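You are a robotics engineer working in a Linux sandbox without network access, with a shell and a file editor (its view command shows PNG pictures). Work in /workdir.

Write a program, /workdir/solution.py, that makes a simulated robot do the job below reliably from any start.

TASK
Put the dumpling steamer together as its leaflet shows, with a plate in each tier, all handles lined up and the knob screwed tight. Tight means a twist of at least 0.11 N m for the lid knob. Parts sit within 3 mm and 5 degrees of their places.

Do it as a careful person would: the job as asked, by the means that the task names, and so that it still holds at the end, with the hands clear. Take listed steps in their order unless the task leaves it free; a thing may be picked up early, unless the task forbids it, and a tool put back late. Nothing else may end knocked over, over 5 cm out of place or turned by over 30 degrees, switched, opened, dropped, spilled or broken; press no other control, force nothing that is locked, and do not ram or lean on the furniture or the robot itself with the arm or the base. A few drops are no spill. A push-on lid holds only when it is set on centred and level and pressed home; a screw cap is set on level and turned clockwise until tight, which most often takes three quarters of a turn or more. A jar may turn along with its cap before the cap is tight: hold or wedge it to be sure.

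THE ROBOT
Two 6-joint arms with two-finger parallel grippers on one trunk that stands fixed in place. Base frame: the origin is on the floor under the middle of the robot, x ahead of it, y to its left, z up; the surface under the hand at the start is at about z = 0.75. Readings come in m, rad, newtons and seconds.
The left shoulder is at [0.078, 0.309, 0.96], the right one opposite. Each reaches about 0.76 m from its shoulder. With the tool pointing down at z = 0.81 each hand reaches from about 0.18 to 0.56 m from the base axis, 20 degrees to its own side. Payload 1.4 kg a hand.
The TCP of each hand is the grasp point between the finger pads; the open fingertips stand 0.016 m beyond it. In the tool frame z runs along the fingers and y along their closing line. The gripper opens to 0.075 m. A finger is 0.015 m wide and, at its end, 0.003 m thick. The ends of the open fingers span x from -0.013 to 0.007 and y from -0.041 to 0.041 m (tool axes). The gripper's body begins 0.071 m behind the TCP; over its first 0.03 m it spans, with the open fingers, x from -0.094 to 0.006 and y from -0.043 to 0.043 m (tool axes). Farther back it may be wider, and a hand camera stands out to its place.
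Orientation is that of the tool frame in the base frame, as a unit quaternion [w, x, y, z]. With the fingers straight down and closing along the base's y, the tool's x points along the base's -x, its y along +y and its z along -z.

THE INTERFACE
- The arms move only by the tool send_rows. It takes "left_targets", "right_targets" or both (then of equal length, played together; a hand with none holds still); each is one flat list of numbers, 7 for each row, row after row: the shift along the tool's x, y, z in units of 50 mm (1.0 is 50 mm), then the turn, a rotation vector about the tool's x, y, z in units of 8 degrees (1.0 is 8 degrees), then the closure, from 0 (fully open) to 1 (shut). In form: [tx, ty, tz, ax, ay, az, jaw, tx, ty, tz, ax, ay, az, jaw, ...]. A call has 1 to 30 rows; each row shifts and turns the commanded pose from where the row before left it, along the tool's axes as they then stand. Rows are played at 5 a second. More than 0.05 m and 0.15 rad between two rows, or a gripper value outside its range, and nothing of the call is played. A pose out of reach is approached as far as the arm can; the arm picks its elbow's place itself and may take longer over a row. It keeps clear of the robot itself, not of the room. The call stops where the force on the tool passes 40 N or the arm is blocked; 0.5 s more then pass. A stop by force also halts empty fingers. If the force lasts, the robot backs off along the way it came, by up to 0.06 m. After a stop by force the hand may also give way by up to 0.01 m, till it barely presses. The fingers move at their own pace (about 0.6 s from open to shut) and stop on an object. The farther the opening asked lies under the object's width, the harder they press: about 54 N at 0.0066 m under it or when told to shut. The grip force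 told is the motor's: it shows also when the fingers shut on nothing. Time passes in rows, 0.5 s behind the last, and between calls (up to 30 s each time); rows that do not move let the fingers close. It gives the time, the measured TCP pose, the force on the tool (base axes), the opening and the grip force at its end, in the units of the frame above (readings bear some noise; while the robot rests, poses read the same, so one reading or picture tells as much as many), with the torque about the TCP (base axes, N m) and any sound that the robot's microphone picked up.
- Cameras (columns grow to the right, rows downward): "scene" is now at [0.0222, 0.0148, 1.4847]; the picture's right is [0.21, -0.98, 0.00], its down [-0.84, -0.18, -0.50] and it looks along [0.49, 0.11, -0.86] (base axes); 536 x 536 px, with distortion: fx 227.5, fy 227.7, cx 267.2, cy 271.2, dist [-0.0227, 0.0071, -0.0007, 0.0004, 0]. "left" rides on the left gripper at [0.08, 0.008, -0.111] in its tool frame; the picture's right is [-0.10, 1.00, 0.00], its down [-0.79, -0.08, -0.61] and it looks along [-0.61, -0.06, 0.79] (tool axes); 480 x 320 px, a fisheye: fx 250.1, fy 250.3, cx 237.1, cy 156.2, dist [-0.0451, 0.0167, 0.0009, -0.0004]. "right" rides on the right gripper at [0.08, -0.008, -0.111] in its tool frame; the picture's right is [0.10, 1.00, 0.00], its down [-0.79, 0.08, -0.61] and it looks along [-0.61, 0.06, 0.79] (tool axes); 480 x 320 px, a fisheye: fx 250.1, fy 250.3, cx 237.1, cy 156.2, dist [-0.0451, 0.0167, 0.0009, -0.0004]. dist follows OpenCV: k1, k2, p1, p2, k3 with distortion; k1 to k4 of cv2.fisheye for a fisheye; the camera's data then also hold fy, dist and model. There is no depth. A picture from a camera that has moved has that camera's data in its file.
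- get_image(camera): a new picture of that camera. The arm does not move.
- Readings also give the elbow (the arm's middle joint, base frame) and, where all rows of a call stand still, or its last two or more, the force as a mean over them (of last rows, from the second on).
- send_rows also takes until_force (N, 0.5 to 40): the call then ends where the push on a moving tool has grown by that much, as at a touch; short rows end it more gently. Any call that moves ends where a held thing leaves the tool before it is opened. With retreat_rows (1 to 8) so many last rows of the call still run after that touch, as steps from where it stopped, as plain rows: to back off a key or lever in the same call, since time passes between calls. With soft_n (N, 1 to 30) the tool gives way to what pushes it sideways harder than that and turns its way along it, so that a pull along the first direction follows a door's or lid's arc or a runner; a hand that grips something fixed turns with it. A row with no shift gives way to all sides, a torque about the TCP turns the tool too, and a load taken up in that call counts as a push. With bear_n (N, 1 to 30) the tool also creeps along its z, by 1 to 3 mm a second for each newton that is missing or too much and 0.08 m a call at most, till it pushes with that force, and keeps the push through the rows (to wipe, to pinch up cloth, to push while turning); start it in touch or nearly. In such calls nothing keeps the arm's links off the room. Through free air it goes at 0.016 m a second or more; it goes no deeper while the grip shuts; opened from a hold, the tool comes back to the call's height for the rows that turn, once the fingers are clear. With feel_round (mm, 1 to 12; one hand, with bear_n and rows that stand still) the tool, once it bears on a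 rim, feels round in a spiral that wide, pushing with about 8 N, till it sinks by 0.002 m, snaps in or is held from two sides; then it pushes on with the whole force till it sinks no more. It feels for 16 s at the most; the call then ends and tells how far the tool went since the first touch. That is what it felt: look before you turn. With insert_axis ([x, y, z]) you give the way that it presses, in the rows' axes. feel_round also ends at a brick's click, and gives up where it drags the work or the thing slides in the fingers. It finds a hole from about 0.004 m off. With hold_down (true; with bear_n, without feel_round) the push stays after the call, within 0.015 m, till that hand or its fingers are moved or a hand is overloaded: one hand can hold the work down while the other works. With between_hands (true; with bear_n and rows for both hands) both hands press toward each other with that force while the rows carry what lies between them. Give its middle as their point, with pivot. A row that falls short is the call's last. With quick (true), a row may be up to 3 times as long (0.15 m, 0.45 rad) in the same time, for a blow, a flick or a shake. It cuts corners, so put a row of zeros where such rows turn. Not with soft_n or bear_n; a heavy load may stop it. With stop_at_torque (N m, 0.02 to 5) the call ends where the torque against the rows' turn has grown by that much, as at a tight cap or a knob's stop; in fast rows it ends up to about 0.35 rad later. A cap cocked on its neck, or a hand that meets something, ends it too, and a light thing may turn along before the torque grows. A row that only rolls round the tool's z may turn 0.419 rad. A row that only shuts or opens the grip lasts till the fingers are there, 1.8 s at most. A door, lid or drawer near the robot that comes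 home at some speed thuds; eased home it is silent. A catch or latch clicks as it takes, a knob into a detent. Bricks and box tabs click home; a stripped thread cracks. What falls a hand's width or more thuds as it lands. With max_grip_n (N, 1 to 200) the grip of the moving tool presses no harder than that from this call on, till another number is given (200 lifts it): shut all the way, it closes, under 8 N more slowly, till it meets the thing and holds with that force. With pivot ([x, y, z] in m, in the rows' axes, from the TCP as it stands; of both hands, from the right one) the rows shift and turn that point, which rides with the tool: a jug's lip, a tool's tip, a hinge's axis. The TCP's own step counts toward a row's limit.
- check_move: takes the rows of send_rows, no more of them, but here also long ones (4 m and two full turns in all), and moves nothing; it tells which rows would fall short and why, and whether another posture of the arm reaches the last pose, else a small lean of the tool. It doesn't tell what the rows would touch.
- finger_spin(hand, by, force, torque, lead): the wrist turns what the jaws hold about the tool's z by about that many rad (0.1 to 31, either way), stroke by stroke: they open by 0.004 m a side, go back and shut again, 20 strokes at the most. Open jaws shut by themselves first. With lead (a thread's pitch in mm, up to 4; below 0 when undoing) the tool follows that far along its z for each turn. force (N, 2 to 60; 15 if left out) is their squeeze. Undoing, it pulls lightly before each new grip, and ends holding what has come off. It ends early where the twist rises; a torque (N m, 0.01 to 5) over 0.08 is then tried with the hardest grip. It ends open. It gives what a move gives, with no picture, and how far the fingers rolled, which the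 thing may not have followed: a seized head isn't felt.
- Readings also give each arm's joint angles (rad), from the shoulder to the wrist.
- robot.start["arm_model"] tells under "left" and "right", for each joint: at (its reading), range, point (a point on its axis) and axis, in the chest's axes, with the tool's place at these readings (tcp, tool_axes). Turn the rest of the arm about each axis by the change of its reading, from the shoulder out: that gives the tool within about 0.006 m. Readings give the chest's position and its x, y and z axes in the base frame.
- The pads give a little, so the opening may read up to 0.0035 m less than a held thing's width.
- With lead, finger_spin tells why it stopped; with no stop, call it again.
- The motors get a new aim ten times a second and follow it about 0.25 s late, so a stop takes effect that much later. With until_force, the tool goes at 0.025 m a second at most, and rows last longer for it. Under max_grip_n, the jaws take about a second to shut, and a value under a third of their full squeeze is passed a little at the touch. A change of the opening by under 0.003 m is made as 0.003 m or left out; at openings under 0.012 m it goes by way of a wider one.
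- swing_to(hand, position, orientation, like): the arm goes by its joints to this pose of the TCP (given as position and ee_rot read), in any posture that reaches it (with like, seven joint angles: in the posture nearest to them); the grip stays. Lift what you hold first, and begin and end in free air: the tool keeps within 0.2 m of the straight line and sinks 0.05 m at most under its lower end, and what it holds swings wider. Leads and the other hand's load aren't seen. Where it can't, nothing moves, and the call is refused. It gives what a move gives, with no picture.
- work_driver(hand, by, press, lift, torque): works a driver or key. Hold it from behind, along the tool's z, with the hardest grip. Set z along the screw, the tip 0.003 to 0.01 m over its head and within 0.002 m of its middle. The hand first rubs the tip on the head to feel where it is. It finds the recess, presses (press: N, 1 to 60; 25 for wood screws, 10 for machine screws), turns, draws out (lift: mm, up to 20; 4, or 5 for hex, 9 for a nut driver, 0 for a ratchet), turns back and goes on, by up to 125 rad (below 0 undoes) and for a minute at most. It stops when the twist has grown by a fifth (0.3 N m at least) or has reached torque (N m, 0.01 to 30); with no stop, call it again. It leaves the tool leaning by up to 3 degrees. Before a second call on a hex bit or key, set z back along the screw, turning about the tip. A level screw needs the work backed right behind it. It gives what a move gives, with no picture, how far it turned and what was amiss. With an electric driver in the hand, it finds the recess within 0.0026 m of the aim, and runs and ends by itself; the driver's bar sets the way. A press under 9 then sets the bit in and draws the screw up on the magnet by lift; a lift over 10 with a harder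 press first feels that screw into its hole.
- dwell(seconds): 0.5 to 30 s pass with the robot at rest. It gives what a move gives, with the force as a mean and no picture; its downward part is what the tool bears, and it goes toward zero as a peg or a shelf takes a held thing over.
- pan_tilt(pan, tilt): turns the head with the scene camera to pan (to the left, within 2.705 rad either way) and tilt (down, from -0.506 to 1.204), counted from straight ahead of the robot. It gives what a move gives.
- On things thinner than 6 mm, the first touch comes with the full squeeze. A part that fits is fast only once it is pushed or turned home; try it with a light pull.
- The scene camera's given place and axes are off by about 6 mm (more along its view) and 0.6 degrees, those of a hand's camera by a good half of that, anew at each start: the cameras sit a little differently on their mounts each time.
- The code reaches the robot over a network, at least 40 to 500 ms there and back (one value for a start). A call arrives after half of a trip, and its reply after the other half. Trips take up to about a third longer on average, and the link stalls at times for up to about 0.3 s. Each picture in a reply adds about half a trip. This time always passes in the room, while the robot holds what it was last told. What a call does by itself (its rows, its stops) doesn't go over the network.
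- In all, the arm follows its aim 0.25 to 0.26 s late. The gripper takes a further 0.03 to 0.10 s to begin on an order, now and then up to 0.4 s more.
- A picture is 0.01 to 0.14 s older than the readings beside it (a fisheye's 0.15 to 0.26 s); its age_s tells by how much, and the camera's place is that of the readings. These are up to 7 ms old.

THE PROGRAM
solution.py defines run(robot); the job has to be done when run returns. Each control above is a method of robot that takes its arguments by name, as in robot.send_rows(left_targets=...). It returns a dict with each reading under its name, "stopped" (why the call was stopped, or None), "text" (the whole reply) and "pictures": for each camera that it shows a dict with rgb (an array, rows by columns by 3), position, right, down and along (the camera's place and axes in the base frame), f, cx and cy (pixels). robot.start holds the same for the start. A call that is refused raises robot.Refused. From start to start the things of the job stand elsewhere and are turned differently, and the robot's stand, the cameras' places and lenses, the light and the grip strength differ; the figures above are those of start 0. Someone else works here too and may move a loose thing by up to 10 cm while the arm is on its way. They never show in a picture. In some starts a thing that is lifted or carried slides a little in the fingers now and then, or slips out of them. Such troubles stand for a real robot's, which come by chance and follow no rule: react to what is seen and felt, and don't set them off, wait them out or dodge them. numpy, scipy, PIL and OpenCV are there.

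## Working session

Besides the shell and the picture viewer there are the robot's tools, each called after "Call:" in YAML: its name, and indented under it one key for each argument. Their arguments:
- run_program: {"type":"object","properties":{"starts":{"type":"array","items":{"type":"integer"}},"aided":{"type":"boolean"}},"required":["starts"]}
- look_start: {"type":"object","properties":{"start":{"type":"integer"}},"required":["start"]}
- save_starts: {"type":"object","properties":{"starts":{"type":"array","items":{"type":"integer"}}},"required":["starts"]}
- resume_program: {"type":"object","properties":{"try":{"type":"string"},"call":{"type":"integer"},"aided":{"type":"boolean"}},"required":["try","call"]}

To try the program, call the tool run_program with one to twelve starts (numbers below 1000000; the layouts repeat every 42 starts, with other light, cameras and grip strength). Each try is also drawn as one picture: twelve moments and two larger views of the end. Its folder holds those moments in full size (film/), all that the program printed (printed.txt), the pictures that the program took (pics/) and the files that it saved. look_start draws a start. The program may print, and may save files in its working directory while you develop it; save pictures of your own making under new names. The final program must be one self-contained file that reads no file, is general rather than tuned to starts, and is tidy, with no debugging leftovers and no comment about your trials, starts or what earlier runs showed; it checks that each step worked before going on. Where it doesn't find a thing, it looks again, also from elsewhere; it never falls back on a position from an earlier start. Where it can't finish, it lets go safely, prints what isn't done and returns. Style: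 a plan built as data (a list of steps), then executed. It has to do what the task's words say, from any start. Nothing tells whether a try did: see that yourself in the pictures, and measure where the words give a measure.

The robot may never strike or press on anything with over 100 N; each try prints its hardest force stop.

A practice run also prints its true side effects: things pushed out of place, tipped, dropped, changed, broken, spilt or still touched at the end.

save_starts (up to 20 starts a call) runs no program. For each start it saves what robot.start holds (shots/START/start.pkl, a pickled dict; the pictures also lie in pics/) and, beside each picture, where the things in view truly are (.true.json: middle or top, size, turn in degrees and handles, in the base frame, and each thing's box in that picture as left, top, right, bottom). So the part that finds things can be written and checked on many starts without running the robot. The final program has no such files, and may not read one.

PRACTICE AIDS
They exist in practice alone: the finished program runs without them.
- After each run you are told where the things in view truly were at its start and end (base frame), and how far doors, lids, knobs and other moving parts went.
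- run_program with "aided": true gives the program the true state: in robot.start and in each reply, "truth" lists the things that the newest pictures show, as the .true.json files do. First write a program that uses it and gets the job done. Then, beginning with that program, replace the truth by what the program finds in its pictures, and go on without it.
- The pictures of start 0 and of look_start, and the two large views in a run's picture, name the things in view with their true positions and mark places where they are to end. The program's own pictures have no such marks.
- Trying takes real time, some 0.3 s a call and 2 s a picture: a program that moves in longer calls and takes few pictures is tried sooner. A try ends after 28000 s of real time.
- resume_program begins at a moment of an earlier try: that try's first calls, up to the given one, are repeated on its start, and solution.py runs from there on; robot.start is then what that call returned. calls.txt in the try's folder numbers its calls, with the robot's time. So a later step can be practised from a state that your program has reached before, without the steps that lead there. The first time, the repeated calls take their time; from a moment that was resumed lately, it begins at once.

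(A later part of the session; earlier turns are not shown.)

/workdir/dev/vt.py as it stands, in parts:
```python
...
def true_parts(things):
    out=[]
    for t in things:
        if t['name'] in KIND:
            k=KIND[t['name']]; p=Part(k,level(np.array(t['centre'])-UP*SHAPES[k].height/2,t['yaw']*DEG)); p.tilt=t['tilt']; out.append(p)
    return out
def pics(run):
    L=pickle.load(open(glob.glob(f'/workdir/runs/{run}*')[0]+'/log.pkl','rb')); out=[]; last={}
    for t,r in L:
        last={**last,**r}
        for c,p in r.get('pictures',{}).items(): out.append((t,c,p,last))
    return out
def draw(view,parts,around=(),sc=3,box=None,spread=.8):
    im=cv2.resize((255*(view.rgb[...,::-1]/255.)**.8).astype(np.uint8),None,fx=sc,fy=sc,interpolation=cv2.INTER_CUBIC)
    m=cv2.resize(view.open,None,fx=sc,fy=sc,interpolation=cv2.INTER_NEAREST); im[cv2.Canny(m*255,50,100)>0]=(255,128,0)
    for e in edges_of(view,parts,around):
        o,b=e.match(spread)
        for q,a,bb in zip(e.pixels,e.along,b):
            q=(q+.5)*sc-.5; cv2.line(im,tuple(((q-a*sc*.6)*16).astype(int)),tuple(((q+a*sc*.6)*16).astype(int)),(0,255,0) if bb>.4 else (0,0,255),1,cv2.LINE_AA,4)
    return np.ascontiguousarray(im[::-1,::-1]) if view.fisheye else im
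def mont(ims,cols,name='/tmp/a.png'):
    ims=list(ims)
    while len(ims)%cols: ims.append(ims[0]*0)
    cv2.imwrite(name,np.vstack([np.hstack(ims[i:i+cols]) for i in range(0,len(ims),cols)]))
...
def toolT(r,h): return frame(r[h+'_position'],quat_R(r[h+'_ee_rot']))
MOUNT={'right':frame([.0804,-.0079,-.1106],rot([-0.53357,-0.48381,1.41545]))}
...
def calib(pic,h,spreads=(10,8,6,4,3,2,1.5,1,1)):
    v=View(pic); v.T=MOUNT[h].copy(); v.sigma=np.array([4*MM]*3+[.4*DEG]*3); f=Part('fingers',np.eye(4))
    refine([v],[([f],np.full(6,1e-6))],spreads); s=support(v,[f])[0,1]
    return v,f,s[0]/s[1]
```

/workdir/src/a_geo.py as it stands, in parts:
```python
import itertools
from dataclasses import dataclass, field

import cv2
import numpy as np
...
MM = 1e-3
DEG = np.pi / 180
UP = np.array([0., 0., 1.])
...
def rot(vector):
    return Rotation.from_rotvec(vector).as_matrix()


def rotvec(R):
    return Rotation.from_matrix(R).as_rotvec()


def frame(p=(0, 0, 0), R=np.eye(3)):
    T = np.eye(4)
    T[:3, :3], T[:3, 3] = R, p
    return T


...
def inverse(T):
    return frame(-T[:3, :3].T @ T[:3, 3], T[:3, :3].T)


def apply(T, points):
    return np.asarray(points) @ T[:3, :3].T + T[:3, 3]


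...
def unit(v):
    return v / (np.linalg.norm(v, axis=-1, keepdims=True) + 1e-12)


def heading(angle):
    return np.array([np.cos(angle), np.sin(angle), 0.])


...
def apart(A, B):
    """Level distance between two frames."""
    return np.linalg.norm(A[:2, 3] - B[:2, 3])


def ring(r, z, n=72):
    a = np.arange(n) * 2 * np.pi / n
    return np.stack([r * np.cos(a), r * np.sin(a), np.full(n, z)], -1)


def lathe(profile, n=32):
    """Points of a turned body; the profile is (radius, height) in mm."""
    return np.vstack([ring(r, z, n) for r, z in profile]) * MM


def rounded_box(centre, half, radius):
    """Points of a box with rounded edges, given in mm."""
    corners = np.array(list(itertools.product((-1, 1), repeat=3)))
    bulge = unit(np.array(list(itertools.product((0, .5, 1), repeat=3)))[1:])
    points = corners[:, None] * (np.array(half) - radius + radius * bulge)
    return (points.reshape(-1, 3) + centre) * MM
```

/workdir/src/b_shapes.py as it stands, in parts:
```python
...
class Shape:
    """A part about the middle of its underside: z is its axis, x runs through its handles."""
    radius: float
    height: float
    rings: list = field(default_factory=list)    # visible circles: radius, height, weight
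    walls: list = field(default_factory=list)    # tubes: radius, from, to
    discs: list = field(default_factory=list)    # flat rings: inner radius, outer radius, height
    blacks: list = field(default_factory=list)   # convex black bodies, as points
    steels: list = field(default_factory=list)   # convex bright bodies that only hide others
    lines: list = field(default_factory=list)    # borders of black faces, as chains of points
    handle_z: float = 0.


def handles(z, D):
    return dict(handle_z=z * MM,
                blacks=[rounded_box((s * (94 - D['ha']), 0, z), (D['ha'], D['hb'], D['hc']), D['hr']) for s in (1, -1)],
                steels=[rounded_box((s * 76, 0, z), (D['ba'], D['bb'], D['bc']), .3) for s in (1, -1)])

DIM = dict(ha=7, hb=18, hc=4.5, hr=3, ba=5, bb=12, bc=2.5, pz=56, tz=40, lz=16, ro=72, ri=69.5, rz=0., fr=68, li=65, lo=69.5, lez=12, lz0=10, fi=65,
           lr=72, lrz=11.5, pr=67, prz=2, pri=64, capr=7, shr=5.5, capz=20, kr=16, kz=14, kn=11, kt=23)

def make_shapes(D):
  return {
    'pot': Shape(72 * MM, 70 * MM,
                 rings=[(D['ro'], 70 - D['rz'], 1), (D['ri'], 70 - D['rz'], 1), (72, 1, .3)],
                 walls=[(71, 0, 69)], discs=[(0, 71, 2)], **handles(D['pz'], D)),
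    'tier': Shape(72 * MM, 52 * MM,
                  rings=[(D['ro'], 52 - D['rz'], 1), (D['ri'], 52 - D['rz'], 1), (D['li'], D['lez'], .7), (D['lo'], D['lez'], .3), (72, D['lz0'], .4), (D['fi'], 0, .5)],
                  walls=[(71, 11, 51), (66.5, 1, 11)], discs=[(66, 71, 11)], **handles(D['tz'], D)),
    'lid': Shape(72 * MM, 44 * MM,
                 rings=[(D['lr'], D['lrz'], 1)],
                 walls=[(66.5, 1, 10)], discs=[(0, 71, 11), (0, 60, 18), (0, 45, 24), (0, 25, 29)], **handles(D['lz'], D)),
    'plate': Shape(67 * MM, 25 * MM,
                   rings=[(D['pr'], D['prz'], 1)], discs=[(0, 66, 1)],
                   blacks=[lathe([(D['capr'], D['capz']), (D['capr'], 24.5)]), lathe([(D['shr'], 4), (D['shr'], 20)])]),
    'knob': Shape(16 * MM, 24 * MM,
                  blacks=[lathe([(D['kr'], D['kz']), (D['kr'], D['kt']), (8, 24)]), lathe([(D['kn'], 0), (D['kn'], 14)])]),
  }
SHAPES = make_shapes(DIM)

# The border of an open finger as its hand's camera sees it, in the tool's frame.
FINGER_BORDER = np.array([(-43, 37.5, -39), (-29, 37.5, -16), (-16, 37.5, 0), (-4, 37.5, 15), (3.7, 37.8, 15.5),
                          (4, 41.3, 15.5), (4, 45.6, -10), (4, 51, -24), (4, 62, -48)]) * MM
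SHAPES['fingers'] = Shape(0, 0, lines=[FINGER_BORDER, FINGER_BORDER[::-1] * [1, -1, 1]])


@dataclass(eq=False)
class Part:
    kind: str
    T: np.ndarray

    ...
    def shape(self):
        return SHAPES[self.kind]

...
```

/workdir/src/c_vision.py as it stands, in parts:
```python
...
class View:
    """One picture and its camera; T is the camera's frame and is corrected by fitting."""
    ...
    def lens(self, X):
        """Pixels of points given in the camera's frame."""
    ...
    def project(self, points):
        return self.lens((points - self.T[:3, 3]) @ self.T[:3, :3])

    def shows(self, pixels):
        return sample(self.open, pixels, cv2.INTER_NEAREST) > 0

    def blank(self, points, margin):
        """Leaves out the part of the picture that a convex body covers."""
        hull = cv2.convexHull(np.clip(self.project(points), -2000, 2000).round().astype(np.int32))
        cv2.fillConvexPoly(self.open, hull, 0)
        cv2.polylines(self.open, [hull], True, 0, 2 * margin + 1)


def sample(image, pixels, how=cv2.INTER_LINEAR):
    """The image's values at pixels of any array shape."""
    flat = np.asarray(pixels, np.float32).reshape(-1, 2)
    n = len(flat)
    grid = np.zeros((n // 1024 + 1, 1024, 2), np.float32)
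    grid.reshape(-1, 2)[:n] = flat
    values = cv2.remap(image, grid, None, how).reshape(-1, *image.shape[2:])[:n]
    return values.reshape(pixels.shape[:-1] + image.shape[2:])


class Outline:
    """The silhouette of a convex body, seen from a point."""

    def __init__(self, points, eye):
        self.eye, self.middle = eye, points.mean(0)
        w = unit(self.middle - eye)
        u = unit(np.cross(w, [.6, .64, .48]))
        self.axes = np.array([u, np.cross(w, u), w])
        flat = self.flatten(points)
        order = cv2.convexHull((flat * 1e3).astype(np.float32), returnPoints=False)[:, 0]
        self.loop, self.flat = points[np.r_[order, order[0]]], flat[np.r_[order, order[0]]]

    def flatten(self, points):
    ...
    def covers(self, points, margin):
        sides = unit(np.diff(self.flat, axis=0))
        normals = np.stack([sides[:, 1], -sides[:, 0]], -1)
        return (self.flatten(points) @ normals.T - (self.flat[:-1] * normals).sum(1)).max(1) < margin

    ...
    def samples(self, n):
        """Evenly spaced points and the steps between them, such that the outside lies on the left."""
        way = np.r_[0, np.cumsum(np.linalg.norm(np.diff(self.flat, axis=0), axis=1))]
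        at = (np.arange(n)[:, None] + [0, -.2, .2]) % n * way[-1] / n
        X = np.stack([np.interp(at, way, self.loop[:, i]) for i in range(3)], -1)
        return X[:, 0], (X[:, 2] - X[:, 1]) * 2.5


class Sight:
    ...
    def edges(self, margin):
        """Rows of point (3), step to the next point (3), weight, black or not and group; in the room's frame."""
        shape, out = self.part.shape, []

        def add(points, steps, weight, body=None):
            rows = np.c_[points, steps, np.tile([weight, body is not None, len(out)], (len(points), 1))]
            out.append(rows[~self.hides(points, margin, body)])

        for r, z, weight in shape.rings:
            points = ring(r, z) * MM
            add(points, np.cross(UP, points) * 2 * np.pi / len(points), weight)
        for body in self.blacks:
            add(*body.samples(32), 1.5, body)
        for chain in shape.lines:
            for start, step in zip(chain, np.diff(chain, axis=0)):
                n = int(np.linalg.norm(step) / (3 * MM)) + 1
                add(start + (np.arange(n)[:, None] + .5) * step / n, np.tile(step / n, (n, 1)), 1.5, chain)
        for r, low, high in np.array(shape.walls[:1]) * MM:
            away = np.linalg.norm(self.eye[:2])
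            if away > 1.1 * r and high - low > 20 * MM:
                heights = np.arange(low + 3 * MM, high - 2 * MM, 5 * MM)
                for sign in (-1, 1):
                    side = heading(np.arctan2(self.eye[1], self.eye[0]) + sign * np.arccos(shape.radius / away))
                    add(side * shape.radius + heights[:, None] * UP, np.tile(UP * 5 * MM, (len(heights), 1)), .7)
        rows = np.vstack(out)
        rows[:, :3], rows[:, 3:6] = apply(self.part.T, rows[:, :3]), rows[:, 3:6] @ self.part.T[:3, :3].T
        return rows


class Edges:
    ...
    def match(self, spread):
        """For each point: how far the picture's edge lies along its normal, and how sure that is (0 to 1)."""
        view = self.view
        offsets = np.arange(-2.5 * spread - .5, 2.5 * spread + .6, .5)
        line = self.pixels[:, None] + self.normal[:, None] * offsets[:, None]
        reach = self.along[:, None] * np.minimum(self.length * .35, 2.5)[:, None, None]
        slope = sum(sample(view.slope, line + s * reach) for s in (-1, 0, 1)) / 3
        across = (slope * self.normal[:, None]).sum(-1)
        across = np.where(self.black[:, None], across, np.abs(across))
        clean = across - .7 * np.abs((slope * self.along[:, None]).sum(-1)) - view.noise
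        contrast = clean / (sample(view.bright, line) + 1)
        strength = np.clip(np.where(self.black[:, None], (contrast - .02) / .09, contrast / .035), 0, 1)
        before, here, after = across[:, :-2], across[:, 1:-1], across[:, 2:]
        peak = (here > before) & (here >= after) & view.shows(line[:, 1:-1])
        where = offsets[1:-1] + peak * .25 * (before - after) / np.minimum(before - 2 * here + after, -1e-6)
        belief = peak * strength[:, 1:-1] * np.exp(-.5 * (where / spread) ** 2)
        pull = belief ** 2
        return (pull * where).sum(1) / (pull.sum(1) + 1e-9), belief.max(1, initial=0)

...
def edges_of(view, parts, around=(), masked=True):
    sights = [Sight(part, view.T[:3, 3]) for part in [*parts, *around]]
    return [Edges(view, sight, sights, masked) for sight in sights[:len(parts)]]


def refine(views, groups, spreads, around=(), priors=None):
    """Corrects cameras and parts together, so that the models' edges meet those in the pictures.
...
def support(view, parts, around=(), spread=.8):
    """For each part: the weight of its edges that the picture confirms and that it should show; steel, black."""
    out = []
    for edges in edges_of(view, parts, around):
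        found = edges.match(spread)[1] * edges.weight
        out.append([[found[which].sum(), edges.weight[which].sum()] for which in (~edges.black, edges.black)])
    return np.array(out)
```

View /tmp/a.png

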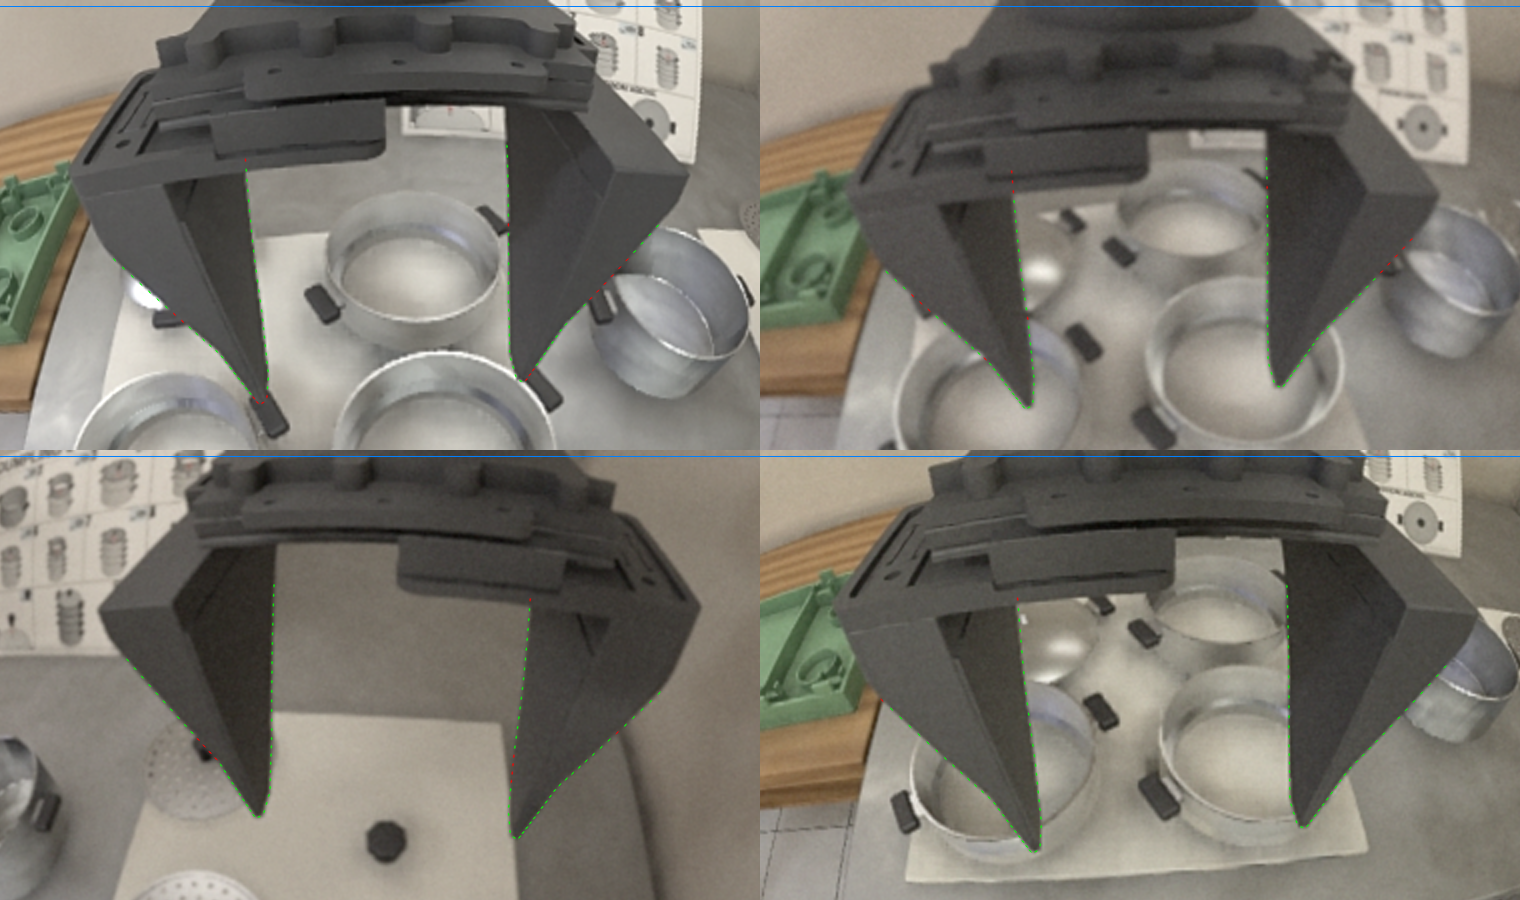

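```bash
cd /workdir; python3 - <<'E'
s=open('src/b_shapes.py').read()
i=s.index("FINGER_BORDER = "); j=s.index("SHAPES['fingers']")
s=s[:i]+"""FINGER_BORDER = np.array([(-41, 38.2, -31), (-29.8, 38.3, -13.3), (-15.6, 37.3, 1.9), (-3.6, 37.4, 15.6),
                          (4.9, 37.9, 16.7), (6, 40.2, 16.9), (5.9, 45.2, -9.8), (6.2, 50, -22.8), (5.6, 60.9, -47)]) * MM
"""+s[j:]
s=s.replace("""

@dataclass(eq=False)
class Part:""","""
# Sections of a finger from its tip back: z, x from, x to, thickness (mm).
FINGER = [(16.5, -4, 6, 3), (2, -16, 6, 5.5), (-10, -27, 6, 8), (-23, -36, 6, 12.5), (-47, -52, 6, 24), (-71, -62, 6, 26)]
BODY = rounded_box((-44, 0, -86), (50, 45, 15), 0)
RACK = rounded_box((0, 0, -70), (6, 45, 10), 0)
WRIST = np.array([-44, 0, -166]) * MM
OPEN = 75 * MM


def finger_pieces(opening):
    for side in (1, -1):
        for piece in (FINGER[:3], FINGER[2:5], FINGER[4:]):
            yield np.array([(x, side * (opening / 2 / MM + y), z)
                            for z, x0, x1, thick in piece for x in (x0, x1) for y in (0, thick)]) * MM


@dataclass(eq=False)
class Part:""")
open('src/b_shapes.py','w').write(s)
s=open('src/c_vision.py').read()
s=s.replace("import itertools\n","")
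s=s.replace("""    def blank(self, points, margin):
        \"\"\"Leaves out the part of the picture that a convex body covers.\"\"\"
        hull = cv2.convexHull(np.clip(self.project(points), -2000, 2000).round().astype(np.int32))
        cv2.fillConvexPoly(self.open, hull, 0)
        cv2.polylines(self.open, [hull], True, 0, 2 * margin + 1)
""","""    def blank(self, points, margin):
        \"\"\"Leaves out the part of the picture that a convex body covers.\"\"\"
        border = Outline(points, self.T[:3, 3])
        pixels = self.project(np.vstack([border.loop, border.samples(60)[0]]))
        hull = cv2.convexHull(np.clip(pixels, -2000, 2000).round().astype(np.int32))
        cv2.fillConvexPoly(self.open, hull, 0)
        cv2.polylines(self.open, [hull], True, 0, 2 * margin)

    def blank_gripper(self, T, opening, margin):
        for points in (*finger_pieces(opening), BODY, RACK):
            self.blank(apply(T, points), margin)

    @cached_property
    def edge_maps(self):
        \"\"\"Softened edge strength for 16 directions of the normal; first of steel edges, then of black ones.\"\"\"
        maps = []
        for black in (False, True):
            for k in range(16 if black else 8):
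                c, s, _ = heading(k * np.pi / 8)
                across = self.slope @ np.float32([c, s])
                edge = self.strength(across if black else np.abs(across), self.slope @ np.float32([-s, c]), self.bright, black)
                edge = cv2.dilate(np.float32(edge * self.open), np.ones((3, 3)))
                maps.append((cv2.GaussianBlur(edge, (0, 0), 1.5) - .7 * cv2.blur(edge, (25, 25))) * self.open)
        return np.array(maps[:8] + maps)

    def strength(self, across, along, bright, black):
        contrast = (across - .7 * np.abs(along) - self.noise) / (bright + 1)
        return np.clip(np.where(black, (contrast - .02) / .07, contrast / .03), 0, 1)
""")
s=s.replace("""        clean = across - .7 * np.abs((slope * self.along[:, None]).sum(-1)) - view.noise
        contrast = clean / (sample(view.bright, line) + 1)
        strength = np.clip(np.where(self.black[:, None], (contrast - .02) / .09, contrast / .035), 0, 1)
""","""        strength = view.strength(across, (slope * self.along[:, None]).sum(-1), sample(view.bright, line), self.black[:, None])
""")
s+='''

def search(view, parts, around, reach, count):
    """The best few frames of the camera for these parts, among all that are turned by up to `reach`."""
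    found = edges_of(view, parts, around, masked=False)
    points, normal, black, weight = (np.concatenate([getattr(e, name) for e in found])
                                     for name in ('points', 'normal', 'black', 'weight'))
    layer = np.round(np.arctan2(normal[:, 1], normal[:, 0]) * 8 / np.pi).astype(int) % 16 + 16 * black
    eye, gaze = view.T[:3, 3], unit(points.mean(0) - view.T[:3, 3])
    side = unit(np.cross(gaze, view.T[:3, 1]))
    steps = np.arange(-reach, reach + 1e-9, 3 / view.f[0])
    turns = rot((steps[:, None, None] * side + steps[:, None] * np.cross(gaze, side)).reshape(-1, 3)) @ view.T[:3, :3]
    nearer = np.array([-8, 0, 8]) * MM
    scores = []
    for shift in nearer:
        pixels = view.lens((points - eye - gaze * shift) @ turns).round().astype(int)
        columns, rows = np.clip(pixels, 0, np.array(view.grey.shape[::-1]) - 1).transpose(2, 0, 1)
        scores.append(view.edge_maps[layer, rows, columns] @ weight)
    best, depth = np.max(scores, 0), np.argmax(scores, 0)
    grid = np.float32(best.reshape(len(steps), -1))
    peaks = np.flatnonzero(grid >= cv2.dilate(grid, np.ones((3, 3))))
    return [frame(eye + gaze * nearer[depth[i]], turns[i]) for i in peaks[np.argsort(-best[peaks])][:count]]


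def quality(found):
    """From the sums of `support`: the share of a part's edges that were seen; black edges must not be missing."""
    (steel, steel_due), (black, black_due) = found
    return (steel + black - .5 * (black_due - black)) / (steel_due + black_due + 8)


def locate(view, parts, sigma, around=(), reach=9 * DEG, count=4):
    """Finds parts that stand as one in a view and corrects them and the camera. Returns the fit's quality."""
    bodies = [view, *parts]
    before = [body.T for body in bodies]
    fits = []
    for start in [view.T] + (search(view, parts, around, reach, count) if reach else []):
        for body, T in zip(bodies, [start] + before[1:]):
            body.T = T
        refine([view], [(parts, sigma)], (4, 3, 2, 1.5, 1.2, 1), around, before[:2])
        fits.append((quality(support(view, parts, around).sum(0)), [body.T for body in bodies]))
    score, frames = max(fits, key=lambda fit: fit[0])
    for body, T in zip(bodies, frames):
        body.T = T
    refine([view], [(parts, sigma)], (1.5, 1, 1), around, before[:2])
    return quality(support(view, parts, around).sum(0))
'''
open('src/c_vision.py','w').write(s)
s=open('src/a_geo.py').read()
s=s.replace("from dataclasses import dataclass, field\n","from dataclasses import dataclass, field\nfrom functools import cached_property\n")
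open('src/a_geo.py','w').write(s)
E
cat >> dev/vt.py <<'E'
def hand_view(pic,T,w,mount):
    v=View(pic); v.T=T@mount; v.blank_gripper(T,w,2); v.pivot=apply(inverse(mount),WRIST); v.sigma=np.array([5*MM]*3+[3*DEG]*3); v.mount=mount; return v
E
cat > /tmp/t5.py <<'E'
exec(open('/workdir/dev/vt.py').read())
import time
P=pics('003'); mt={'left':calib(P[0][2],'left')[0].T,'right':calib(P[13][2],'right')[0].T}
for h in mt: print(h,(mt[h]-MOUNT[h])[:3,3]*1e3)
ims=[]
for run,i,kind,near in (('003',5,'pot',(.4,.15)),('003',6,'tier',(.35,.39)),('003',12,'plate',(.3,-.08)),('004',19,'lid',(.5,.6)),('005',0,'knob',(.5,-.2)),('004',12,'pot',(.4,.15))):
    t,c,p,r=pics(run)[i]; T=toolT(r,c); v=hand_view(p,T,r[c+'_gripper_width'],mt[c]); A=true_parts(r['truth'])
    a=min([x for x in A if x.kind==kind],key=lambda x:np.linalg.norm(x.p[:2]-near)); t0=time.time()
    q=locate(v,[a],np.full(6,1e-4),[x for x in A if x is not a]); Tt=v.T@inverse(mt[c])
    print(run,i,kind,round(q,2),round(time.time()-t0,2),'tcp err',(Tt-T)[:3,3]*1e3,rotvec(Tt[:3,:3]@T[:3,:3].T)/DEG)
    im=draw(v,[a],[x for x in A if x is not a],sc=4); u=(np.array([480,320])-v.project(a.p+UP*.02))*4; w=500 if kind!='knob' else 200
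    ims.append(cv2.resize(cv2.getRectSubPix(im,(2*w,int(1.5*w)),tuple(map(float,u))),(640,480),interpolation=cv2.INTER_AREA))
mont(ims,3)
E
python3 /tmp/t5.py
```

```text
left [-3.39  2.63 -2.7 ]
right [0.19 1.19 2.01]
003 5 pot 0.64 0.34 tcp err [ 2.25 -2.49 -2.31] [ 0.21 -2.76  0.67]
003 6 tier 0.51 0.39 tcp err [ 1.87  2.22 -3.89] [ 1.53 -2.95 -0.41]
003 12 plate 0.45 0.22 tcp err [-2.61 -3.61  1.76] [0.41 0.43 0.97]
004 19 lid 0.63 0.23 tcp err [-3.01  6.58  1.34] [ 0.91 -1.03  0.12]
005 0 knob 0.69 0.23 tcp err [-3.56  1.06  6.65] [ 0.4   0.97 -0.3 ]
004 12 pot 0.66 0.35 tcp err [-2.98 -7.73 -0.17] [ 0.14  2.68 -2.44]
```

View /tmp/a.png

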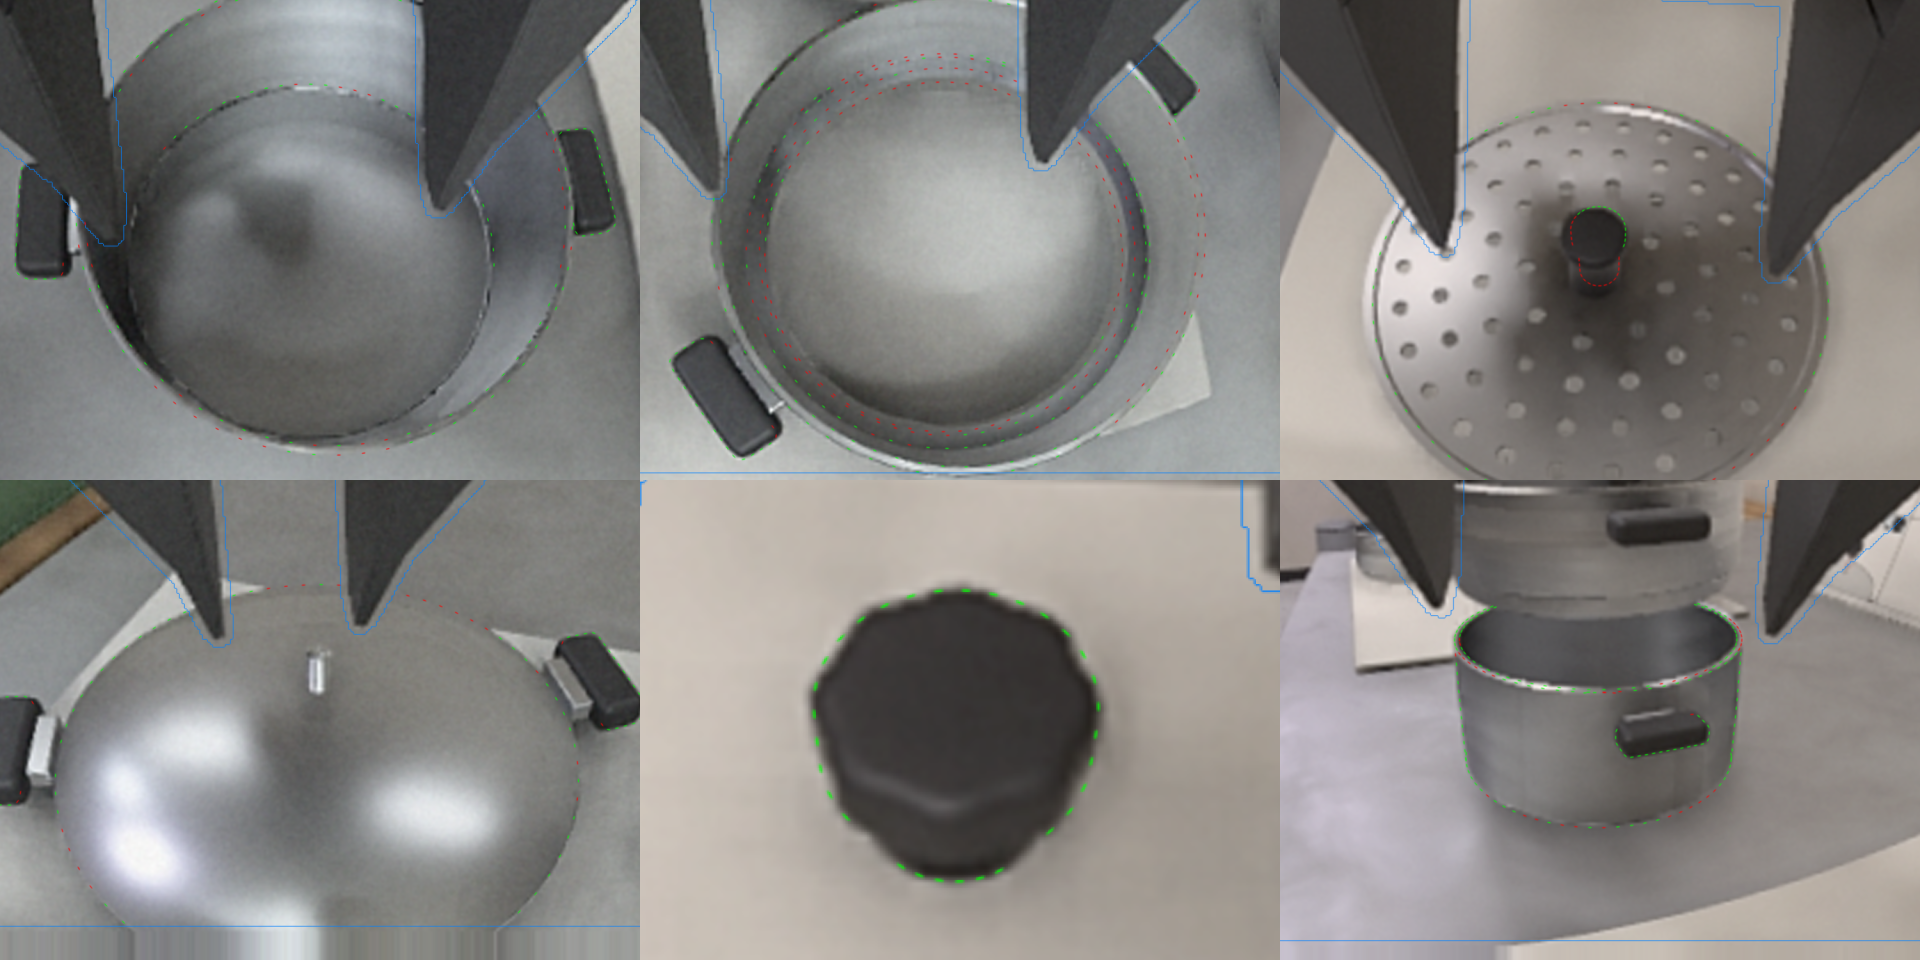

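```bash
cd /workdir; sed -i "s/rings=\[(D\['pr'\], D\['prz'\], 1)\]/rings=[(D['pr'], D['prz'], 1), (D['pri'], D['priz'], 1)]/; s/pri=64, capr=7, shr=5.5/pri=63.5, priz=2, capr=8, shr=6.5/" src/b_shapes.py
cat > dev/mkset.py <<'E'
exec(open('/workdir/dev/vt.py').read())
def add(v,A,out):
    for a in A:
        if a.tilt>2: continue
        ar=[x for x in A if x is not a]; e=edges_of(v,[a],ar)[0]; f=edges_of(v,[a],ar,masked=False)[0]
        if e.weight.sum()<.6*f.weight.sum() or np.linalg.norm(a.p-v.T[:3,3])>.38 or e.black.sum()<15: continue
        T0=v.T; b=Part(a.kind,a.T); q=locate(v,[b],np.array([1e-3]*3+[.5*DEG]*3),ar,count=3)
        if q>.4: out.append((v.pic,v.tool,v.w,v.mount,v.T,b.kind,b.T,[(x.kind,x.T) for x in ar],q))
        v.T=T0
out=[]
P=pics('003'); mt={'left':calib(P[0][2],'left')[0].T,'right':calib(P[13][2],'right')[0].T}
for run in ('003','004','005','011'):
    for t,c,p,r in pics(run):
        if c=='scene': continue
        v=hand_view(p,toolT(r,c),r[c+'_gripper_width'],mt[c]); v.pic,v.tool,v.w=p,toolT(r,c),r[c+'_gripper_width']
        add(v,true_parts(r['truth']),out)
print(len(out))
for i in range(0,40):
    s=pickle.load(open(f'/workdir/shots/{i}/start.pkl','rb')); A=true_parts(json.load(open(glob.glob(f'/workdir/shots/{i}/pics/*scene.true.json')[0]))['things'])
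    for c in ('left','right'):
        p=s['pictures'][c]; v=hand_view(p,toolT(s,c),.075,calib(p,c)[0].T); v.pic,v.tool,v.w=p,toolT(s,c),.075; add(v,A,out)
from collections import Counter
print(Counter(o[5] for o in out)); pickle.dump(out,open('/tmp/set.pkl','wb'))
E
time python3 dev/mkset.py
cat >> dev/vt.py <<'E'
def load_set(kind):
    out=[]
    for p,T,w,m,Tv,k,Tp,ar,q in pickle.load(open('/tmp/set.pkl','rb')):
        if k==kind:
            v=hand_view(p,T,w,m); v.T=Tv; out.append((v,Part(k,Tp),[Part(*x) for x in ar]))
    return out
E
cat > /tmp/t6.py <<'E'
exec(open('/workdir/dev/vt.py').read())
ims=[]
for kind in ('pot','tier','lid','plate'):
    H=SHAPES[kind].height*1e3; rs=np.arange(56,76,.25); zs=np.arange(-4,76,.25); acc=np.zeros((len(zs),len(rs))); cnt=acc+1
    a=np.arange(48)*np.pi/24; U=np.stack([np.cos(a),np.sin(a),0*a],-1)
    S=load_set(kind); S.sort(key=lambda s:np.linalg.norm(s[0].T[:3,3]-s[1].p))
    for v,p,ar in S[:40]:
        X=(rs[None,:,None,None]*U+zs[:,None,None,None]*UP)*MM; px=v.project(apply(p.T,X)); t=unit(v.project(apply(p.T,X+np.cross(UP,U)*1e-5))-px)
        g=sample(v.slope,px); ac=np.abs(g[...,0]*t[...,1]-g[...,1]*t[...,0]); st=np.sqrt(np.clip((ac-.7*np.abs((g*t).sum(-1))-v.noise)/(sample(v.bright,px)+1)/.1,0,1))
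        m=v.shows(px); acc+=(st*m).sum(-1); cnt+=m.sum(-1)
    A=acc/cnt; pk=np.argwhere((A>=cv2.dilate(A,np.ones((7,7))))&(A>.5*A.max())); print(kind,[(rs[j],zs[i],round(A[i,j],2)) for i,j in pk])
    im=cv2.applyColorMap((A/A.max()*255).astype(np.uint8),cv2.COLORMAP_INFERNO); ims.append(cv2.resize(im[::-1],None,fx=3,fy=3))
mont(ims,4)
E
python3 /tmp/t6.py | sed 's/np.float64//g'
```

```text
Traceback (most recent call last):
  File "/workdir/dev/mkset.py", line 15, in <module>
    v=hand_view(p,toolT(r,c),r[c+'_gripper_width'],mt[c]); v.pic,v.tool,v.w=p,toolT(r,c),r[c+'_gripper_width']
                  ~~~~~^^^^^
  File "<string>", line 30, in toolT
KeyError: 'right_position'

real	0m39.200s
user	0m38.997s
sys	0m0.376s
Traceback (most recent call last):
  File "/tmp/t6.py", line 6, in <module>
    S=load_set(kind); S.sort(key=lambda s:np.linalg.norm(s[0].T[:3,3]-s[1].p))
  File "<string>", line 41, in load_set
FileNotFoundError: [Errno 2] No such file or directory: '/tmp/set.pkl'
```

View /tmp/a.png

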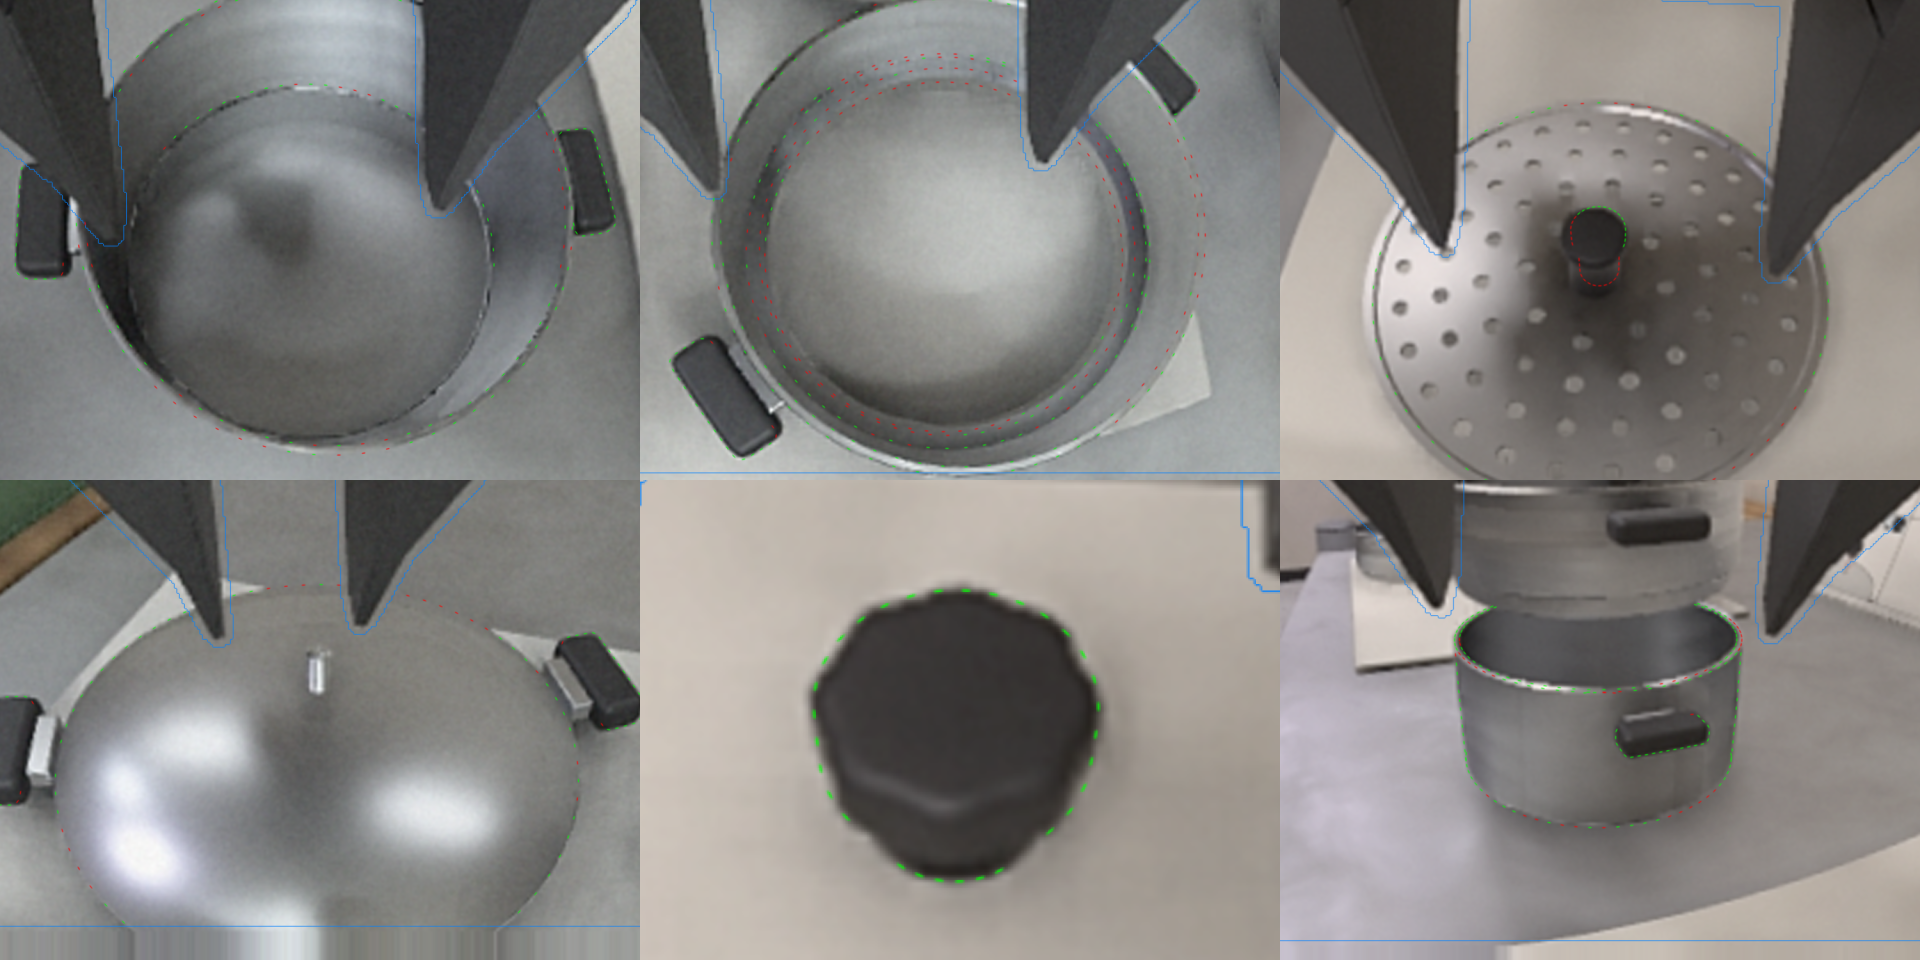

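```bash
cd /workdir; sed -i "s/if c=='scene': continue/if c=='scene' or c+'_position' not in r: continue/" dev/mkset.py; time python3 dev/mkset.py && python3 /tmp/t6.py | sed 's/np.float64//g'
```

```text
114
Counter({'tier': 70, 'plate': 35, 'pot': 27, 'lid': 22, 'knob': 17})
pot [((72.5), (-3.25), (0.34)), ((71.25), (0.5), (0.41)), ((72.75), (54.75), (0.29)), ((73.0), (55.75), (0.29)), ((72.75), (59.25), (0.3)), ((71.0), (68.5), (0.56)), ((72.25), (69.75), (0.57)), ((70.75), (71.0), (0.58)), ((66.0), (74.75), (0.31))]
tier [((71.25), (9.5), (0.43)), ((72.0), (11.25), (0.46)), ((61.5), (13.25), (0.37)), ((58.75), (15.75), (0.34)), ((71.75), (52.0), (0.6)), ((69.75), (52.25), (0.66))]
lid [((72.0), (11.75), (0.58))]
plate [((62.25), (2.0), (0.45)), ((67.0), (2.5), (0.75))]
real	1m5.559s
user	1m5.211s
sys	0m0.520s
```

View /tmp/a.png

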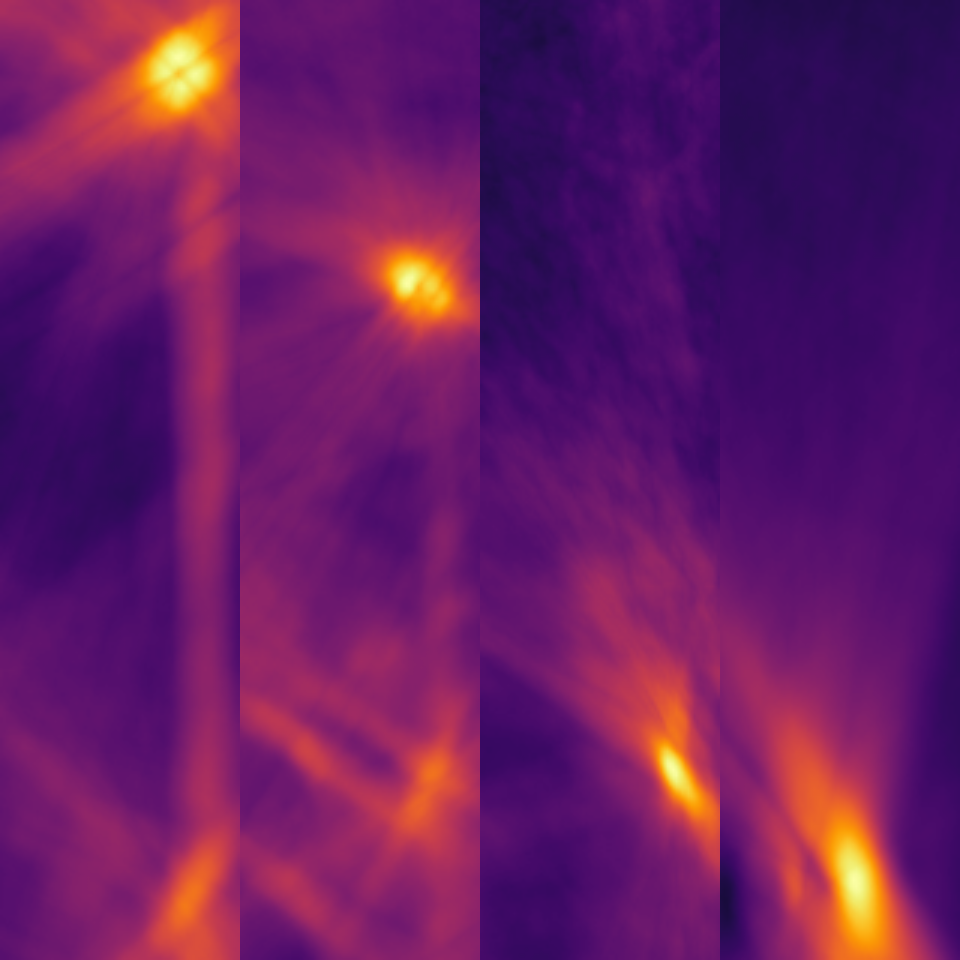

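```bash
cd /workdir; python3 - <<'E'
s=open('src/b_shapes.py').read()
i=s.index("DIM = "); j=s.index("SHAPES = make_shapes")
s=s[:i]+'''DIM = dict(ha=7, hb=18, hc=4.5, hr=3, ba=5, bb=12, bc=2.5, pz=56, tz=40, lz=16, ro=71, bead=1.3, rz=.5, pb=71.3, pbz=.7, li=62, lez=13, lo=69.5, loz=13, lz0=10, fi=62, fiz=1, fo=67, foz=1,
           lr=72, lrz=11.7, pr=67, prz=2.2, pri=62.3, priz=2, capr=8, shr=6.5, capz=20, capt=24.5, kr=15.7, kz=14, kn=11, kt=23)

def make_shapes(D):
  return {
    'pot': Shape(72 * MM, 70 * MM,
                 rings=[(D['ro'], 70 - D['rz'], D['bead'], 1), (D['pb'], D['pbz'], 0, .4)],
                 walls=[(71, 0, 67)], discs=[(0, 70, 2)], **handles(D['pz'], D)),
    'tier': Shape(72 * MM, 52 * MM,
                  rings=[(D['ro'], 52 - D['rz'], D['bead'], 1), (D['li'], D['lez'], 0, .6), (D['lo'], D['loz'], 0, .4), (71.8, D['lz0'], 0, .4), (D['fi'], D['fiz'], 0, .5)],
                  walls=[(71, 11, 49), (65, 1, 11)], discs=[(63, 71, 12)], **handles(D['tz'], D)),
    'lid': Shape(72 * MM, 44 * MM,
                 rings=[(D['lr'], D['lrz'], 0, 1)],
                 walls=[(66.5, 1, 10)], discs=[(0, 71, 11), (0, 60, 18), (0, 45, 24), (0, 25, 29)], **handles(D['lz'], D)),
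    'plate': Shape(67 * MM, 25 * MM,
                   rings=[(D['pr'], D['prz'], 0, 1), (D['pri'], D['priz'], 0, .5)], discs=[(0, 66, 1)],
                   blacks=[lathe([(D['capr'], D['capz']), (D['capr'], D['capt'])]), lathe([(D['shr'], 4), (D['shr'], 20)])]),
    'knob': Shape(16 * MM, 24 * MM,
                  blacks=[lathe([(D['kr'], D['kz']), (D['kr'], D['kt']), (8, 24)]), lathe([(D['kn'], 0), (D['kn'], 14)])]),
  }
'''+s[j:]
s=s.replace("# visible circles: radius, height, weight","# visible circles: radius, height, half thickness, weight")
open('src/b_shapes.py','w').write(s)
s=open('src/c_vision.py').read()
s=s.replace("""        for r, z, weight in shape.rings:
            points = ring(r, z) * MM
            add(points, np.cross(UP, points) * 2 * np.pi / len(points), weight)
""","""        for r, z, bead, weight in shape.rings:
            points = ring(r, z) * MM
            steps, rays = np.cross(UP, points) * 2 * np.pi / len(points), points - self.eye
            aside = unit(np.cross(steps, rays)) * np.maximum(bead * MM, .6 * margin * np.linalg.norm(rays, axis=1))[:, None]
            for side in ((1, -1) if bead else (0,)):
                add(points + side * aside, steps, weight)
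""")
open('src/c_vision.py','w').write(s)
E
cat > dev/tune.py <<'E'
exec(open('/workdir/dev/vt.py').read())
D=dict(DIM)
groups=[(('pot','tier','lid'),'ha hb hc hr'),(('pot','tier'),'ro bead rz'),(('pot',),'pz pb pbz'),(('tier',),'tz li lez lo loz lz0 fi fiz'),(('lid',),'lz lr lrz'),(('plate',),'prz pri priz capr shr capz capt'),(('knob',),'kz kn kt')]
S={}
for k in ('pot','tier','lid','plate','knob'):
    s=load_set(k); s.sort(key=lambda s:np.linalg.norm(s[0].T[:3,3]-s[1].p)); S[k]=(s[:24:2]+s[24:48:2]) if len(s)>40 else s[:24]
    S[k]=[(v,p,[x for x in ar if apart(x.T,p.T)<.2]) for v,p,ar in S[k]]
def ev(kinds,keep=False):
    SHAPES.update(make_shapes(D)); t=np.zeros(2)
    for k in kinds:
        for v,p,ar in S[k]:
            T=p.T; sg=v.sigma; v.sigma=np.full(6,1e-6); refine([v],[([p],np.array([3*MM]*3+[1.5*DEG]*3))],(1.5,1,1,1) if keep else (1,),ar); v.sigma=sg
            t+=support(v,[p],ar)[0].sum(0)
            if not keep: p.T=T
    return t[0]/t[1]
for rnd,step in enumerate((1.,.6,.4,.3)):
    for kinds,names in groups:
        ev(kinds,True)
        for n in names.split():
            x=D[n]; f0=ev(kinds); D[n]=x+step; fp=ev(kinds); D[n]=x-step; fm=ev(kinds); c=fp+fm-2*f0
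            D[n]=round(x+step*(np.clip((fm-fp)/(2*c),-1.2,1.2) if c<0 else np.sign(fp-fm)),2)
        print(rnd,kinds,round(ev(kinds,True),3),{n:float(D[n]) for n in names.split()},flush=True)
E
timeout 570 python3 dev/tune.py | tail -14
```

```text
2 ('pot', 'tier', 'lid') 0.73 {'ha': 8.14, 'hb': 17.67, 'hc': 4.94, 'hr': 3.32}
2 ('pot', 'tier') 0.724 {'ro': 71.05, 'bead': 0.83, 'rz': 0.05}
2 ('pot',) 0.802 {'pz': 55.49, 'pb': 72.11, 'pbz': 1.96}
2 ('tier',) 0.678 {'tz': 39.65, 'li': 61.89, 'lez': 13.09, 'lo': 69.29, 'loz': 13.91, 'lz0': 9.61, 'fi': 61.67, 'fiz': 0.19}
2 ('lid',) 0.764 {'lz': 15.24, 'lr': 72.08, 'lrz': 11.88}
2 ('plate',) 0.816 {'prz': 3.37, 'pri': 62.17, 'priz': 2.7, 'capr': 8.14, 'shr': 6.84, 'capz': 21.26, 'capt': 25.96}
2 ('knob',) 0.902 {'kz': 15.67, 'kn': 10.84, 'kt': 22.55}
3 ('pot', 'tier', 'lid') 0.735 {'ha': 8.16, 'hb': 17.67, 'hc': 5.01, 'hr': 3.38}
3 ('pot', 'tier') 0.727 {'ro': 71.03, 'bead': 0.84, 'rz': 0.07}
3 ('pot',) 0.804 {'pz': 55.45, 'pb': 72.04, 'pbz': 2.22}
3 ('tier',) 0.679 {'tz': 39.56, 'li': 61.83, 'lez': 13.1, 'lo': 69.21, 'loz': 14.01, 'lz0': 9.61, 'fi': 61.78, 'fiz': -0.02}
3 ('lid',) 0.767 {'lz': 15.13, 'lr': 72.05, 'lrz': 11.95}
3 ('plate',) 0.816 {'prz': 3.5, 'pri': 62.16, 'priz': 2.85, 'capr': 8.14, 'shr': 6.84, 'capz': 21.45, 'capt': 26.04}
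3 ('knob',) 0.908 {'kz': 15.6, 'kn': 10.89, 'kt': 22.42}
```

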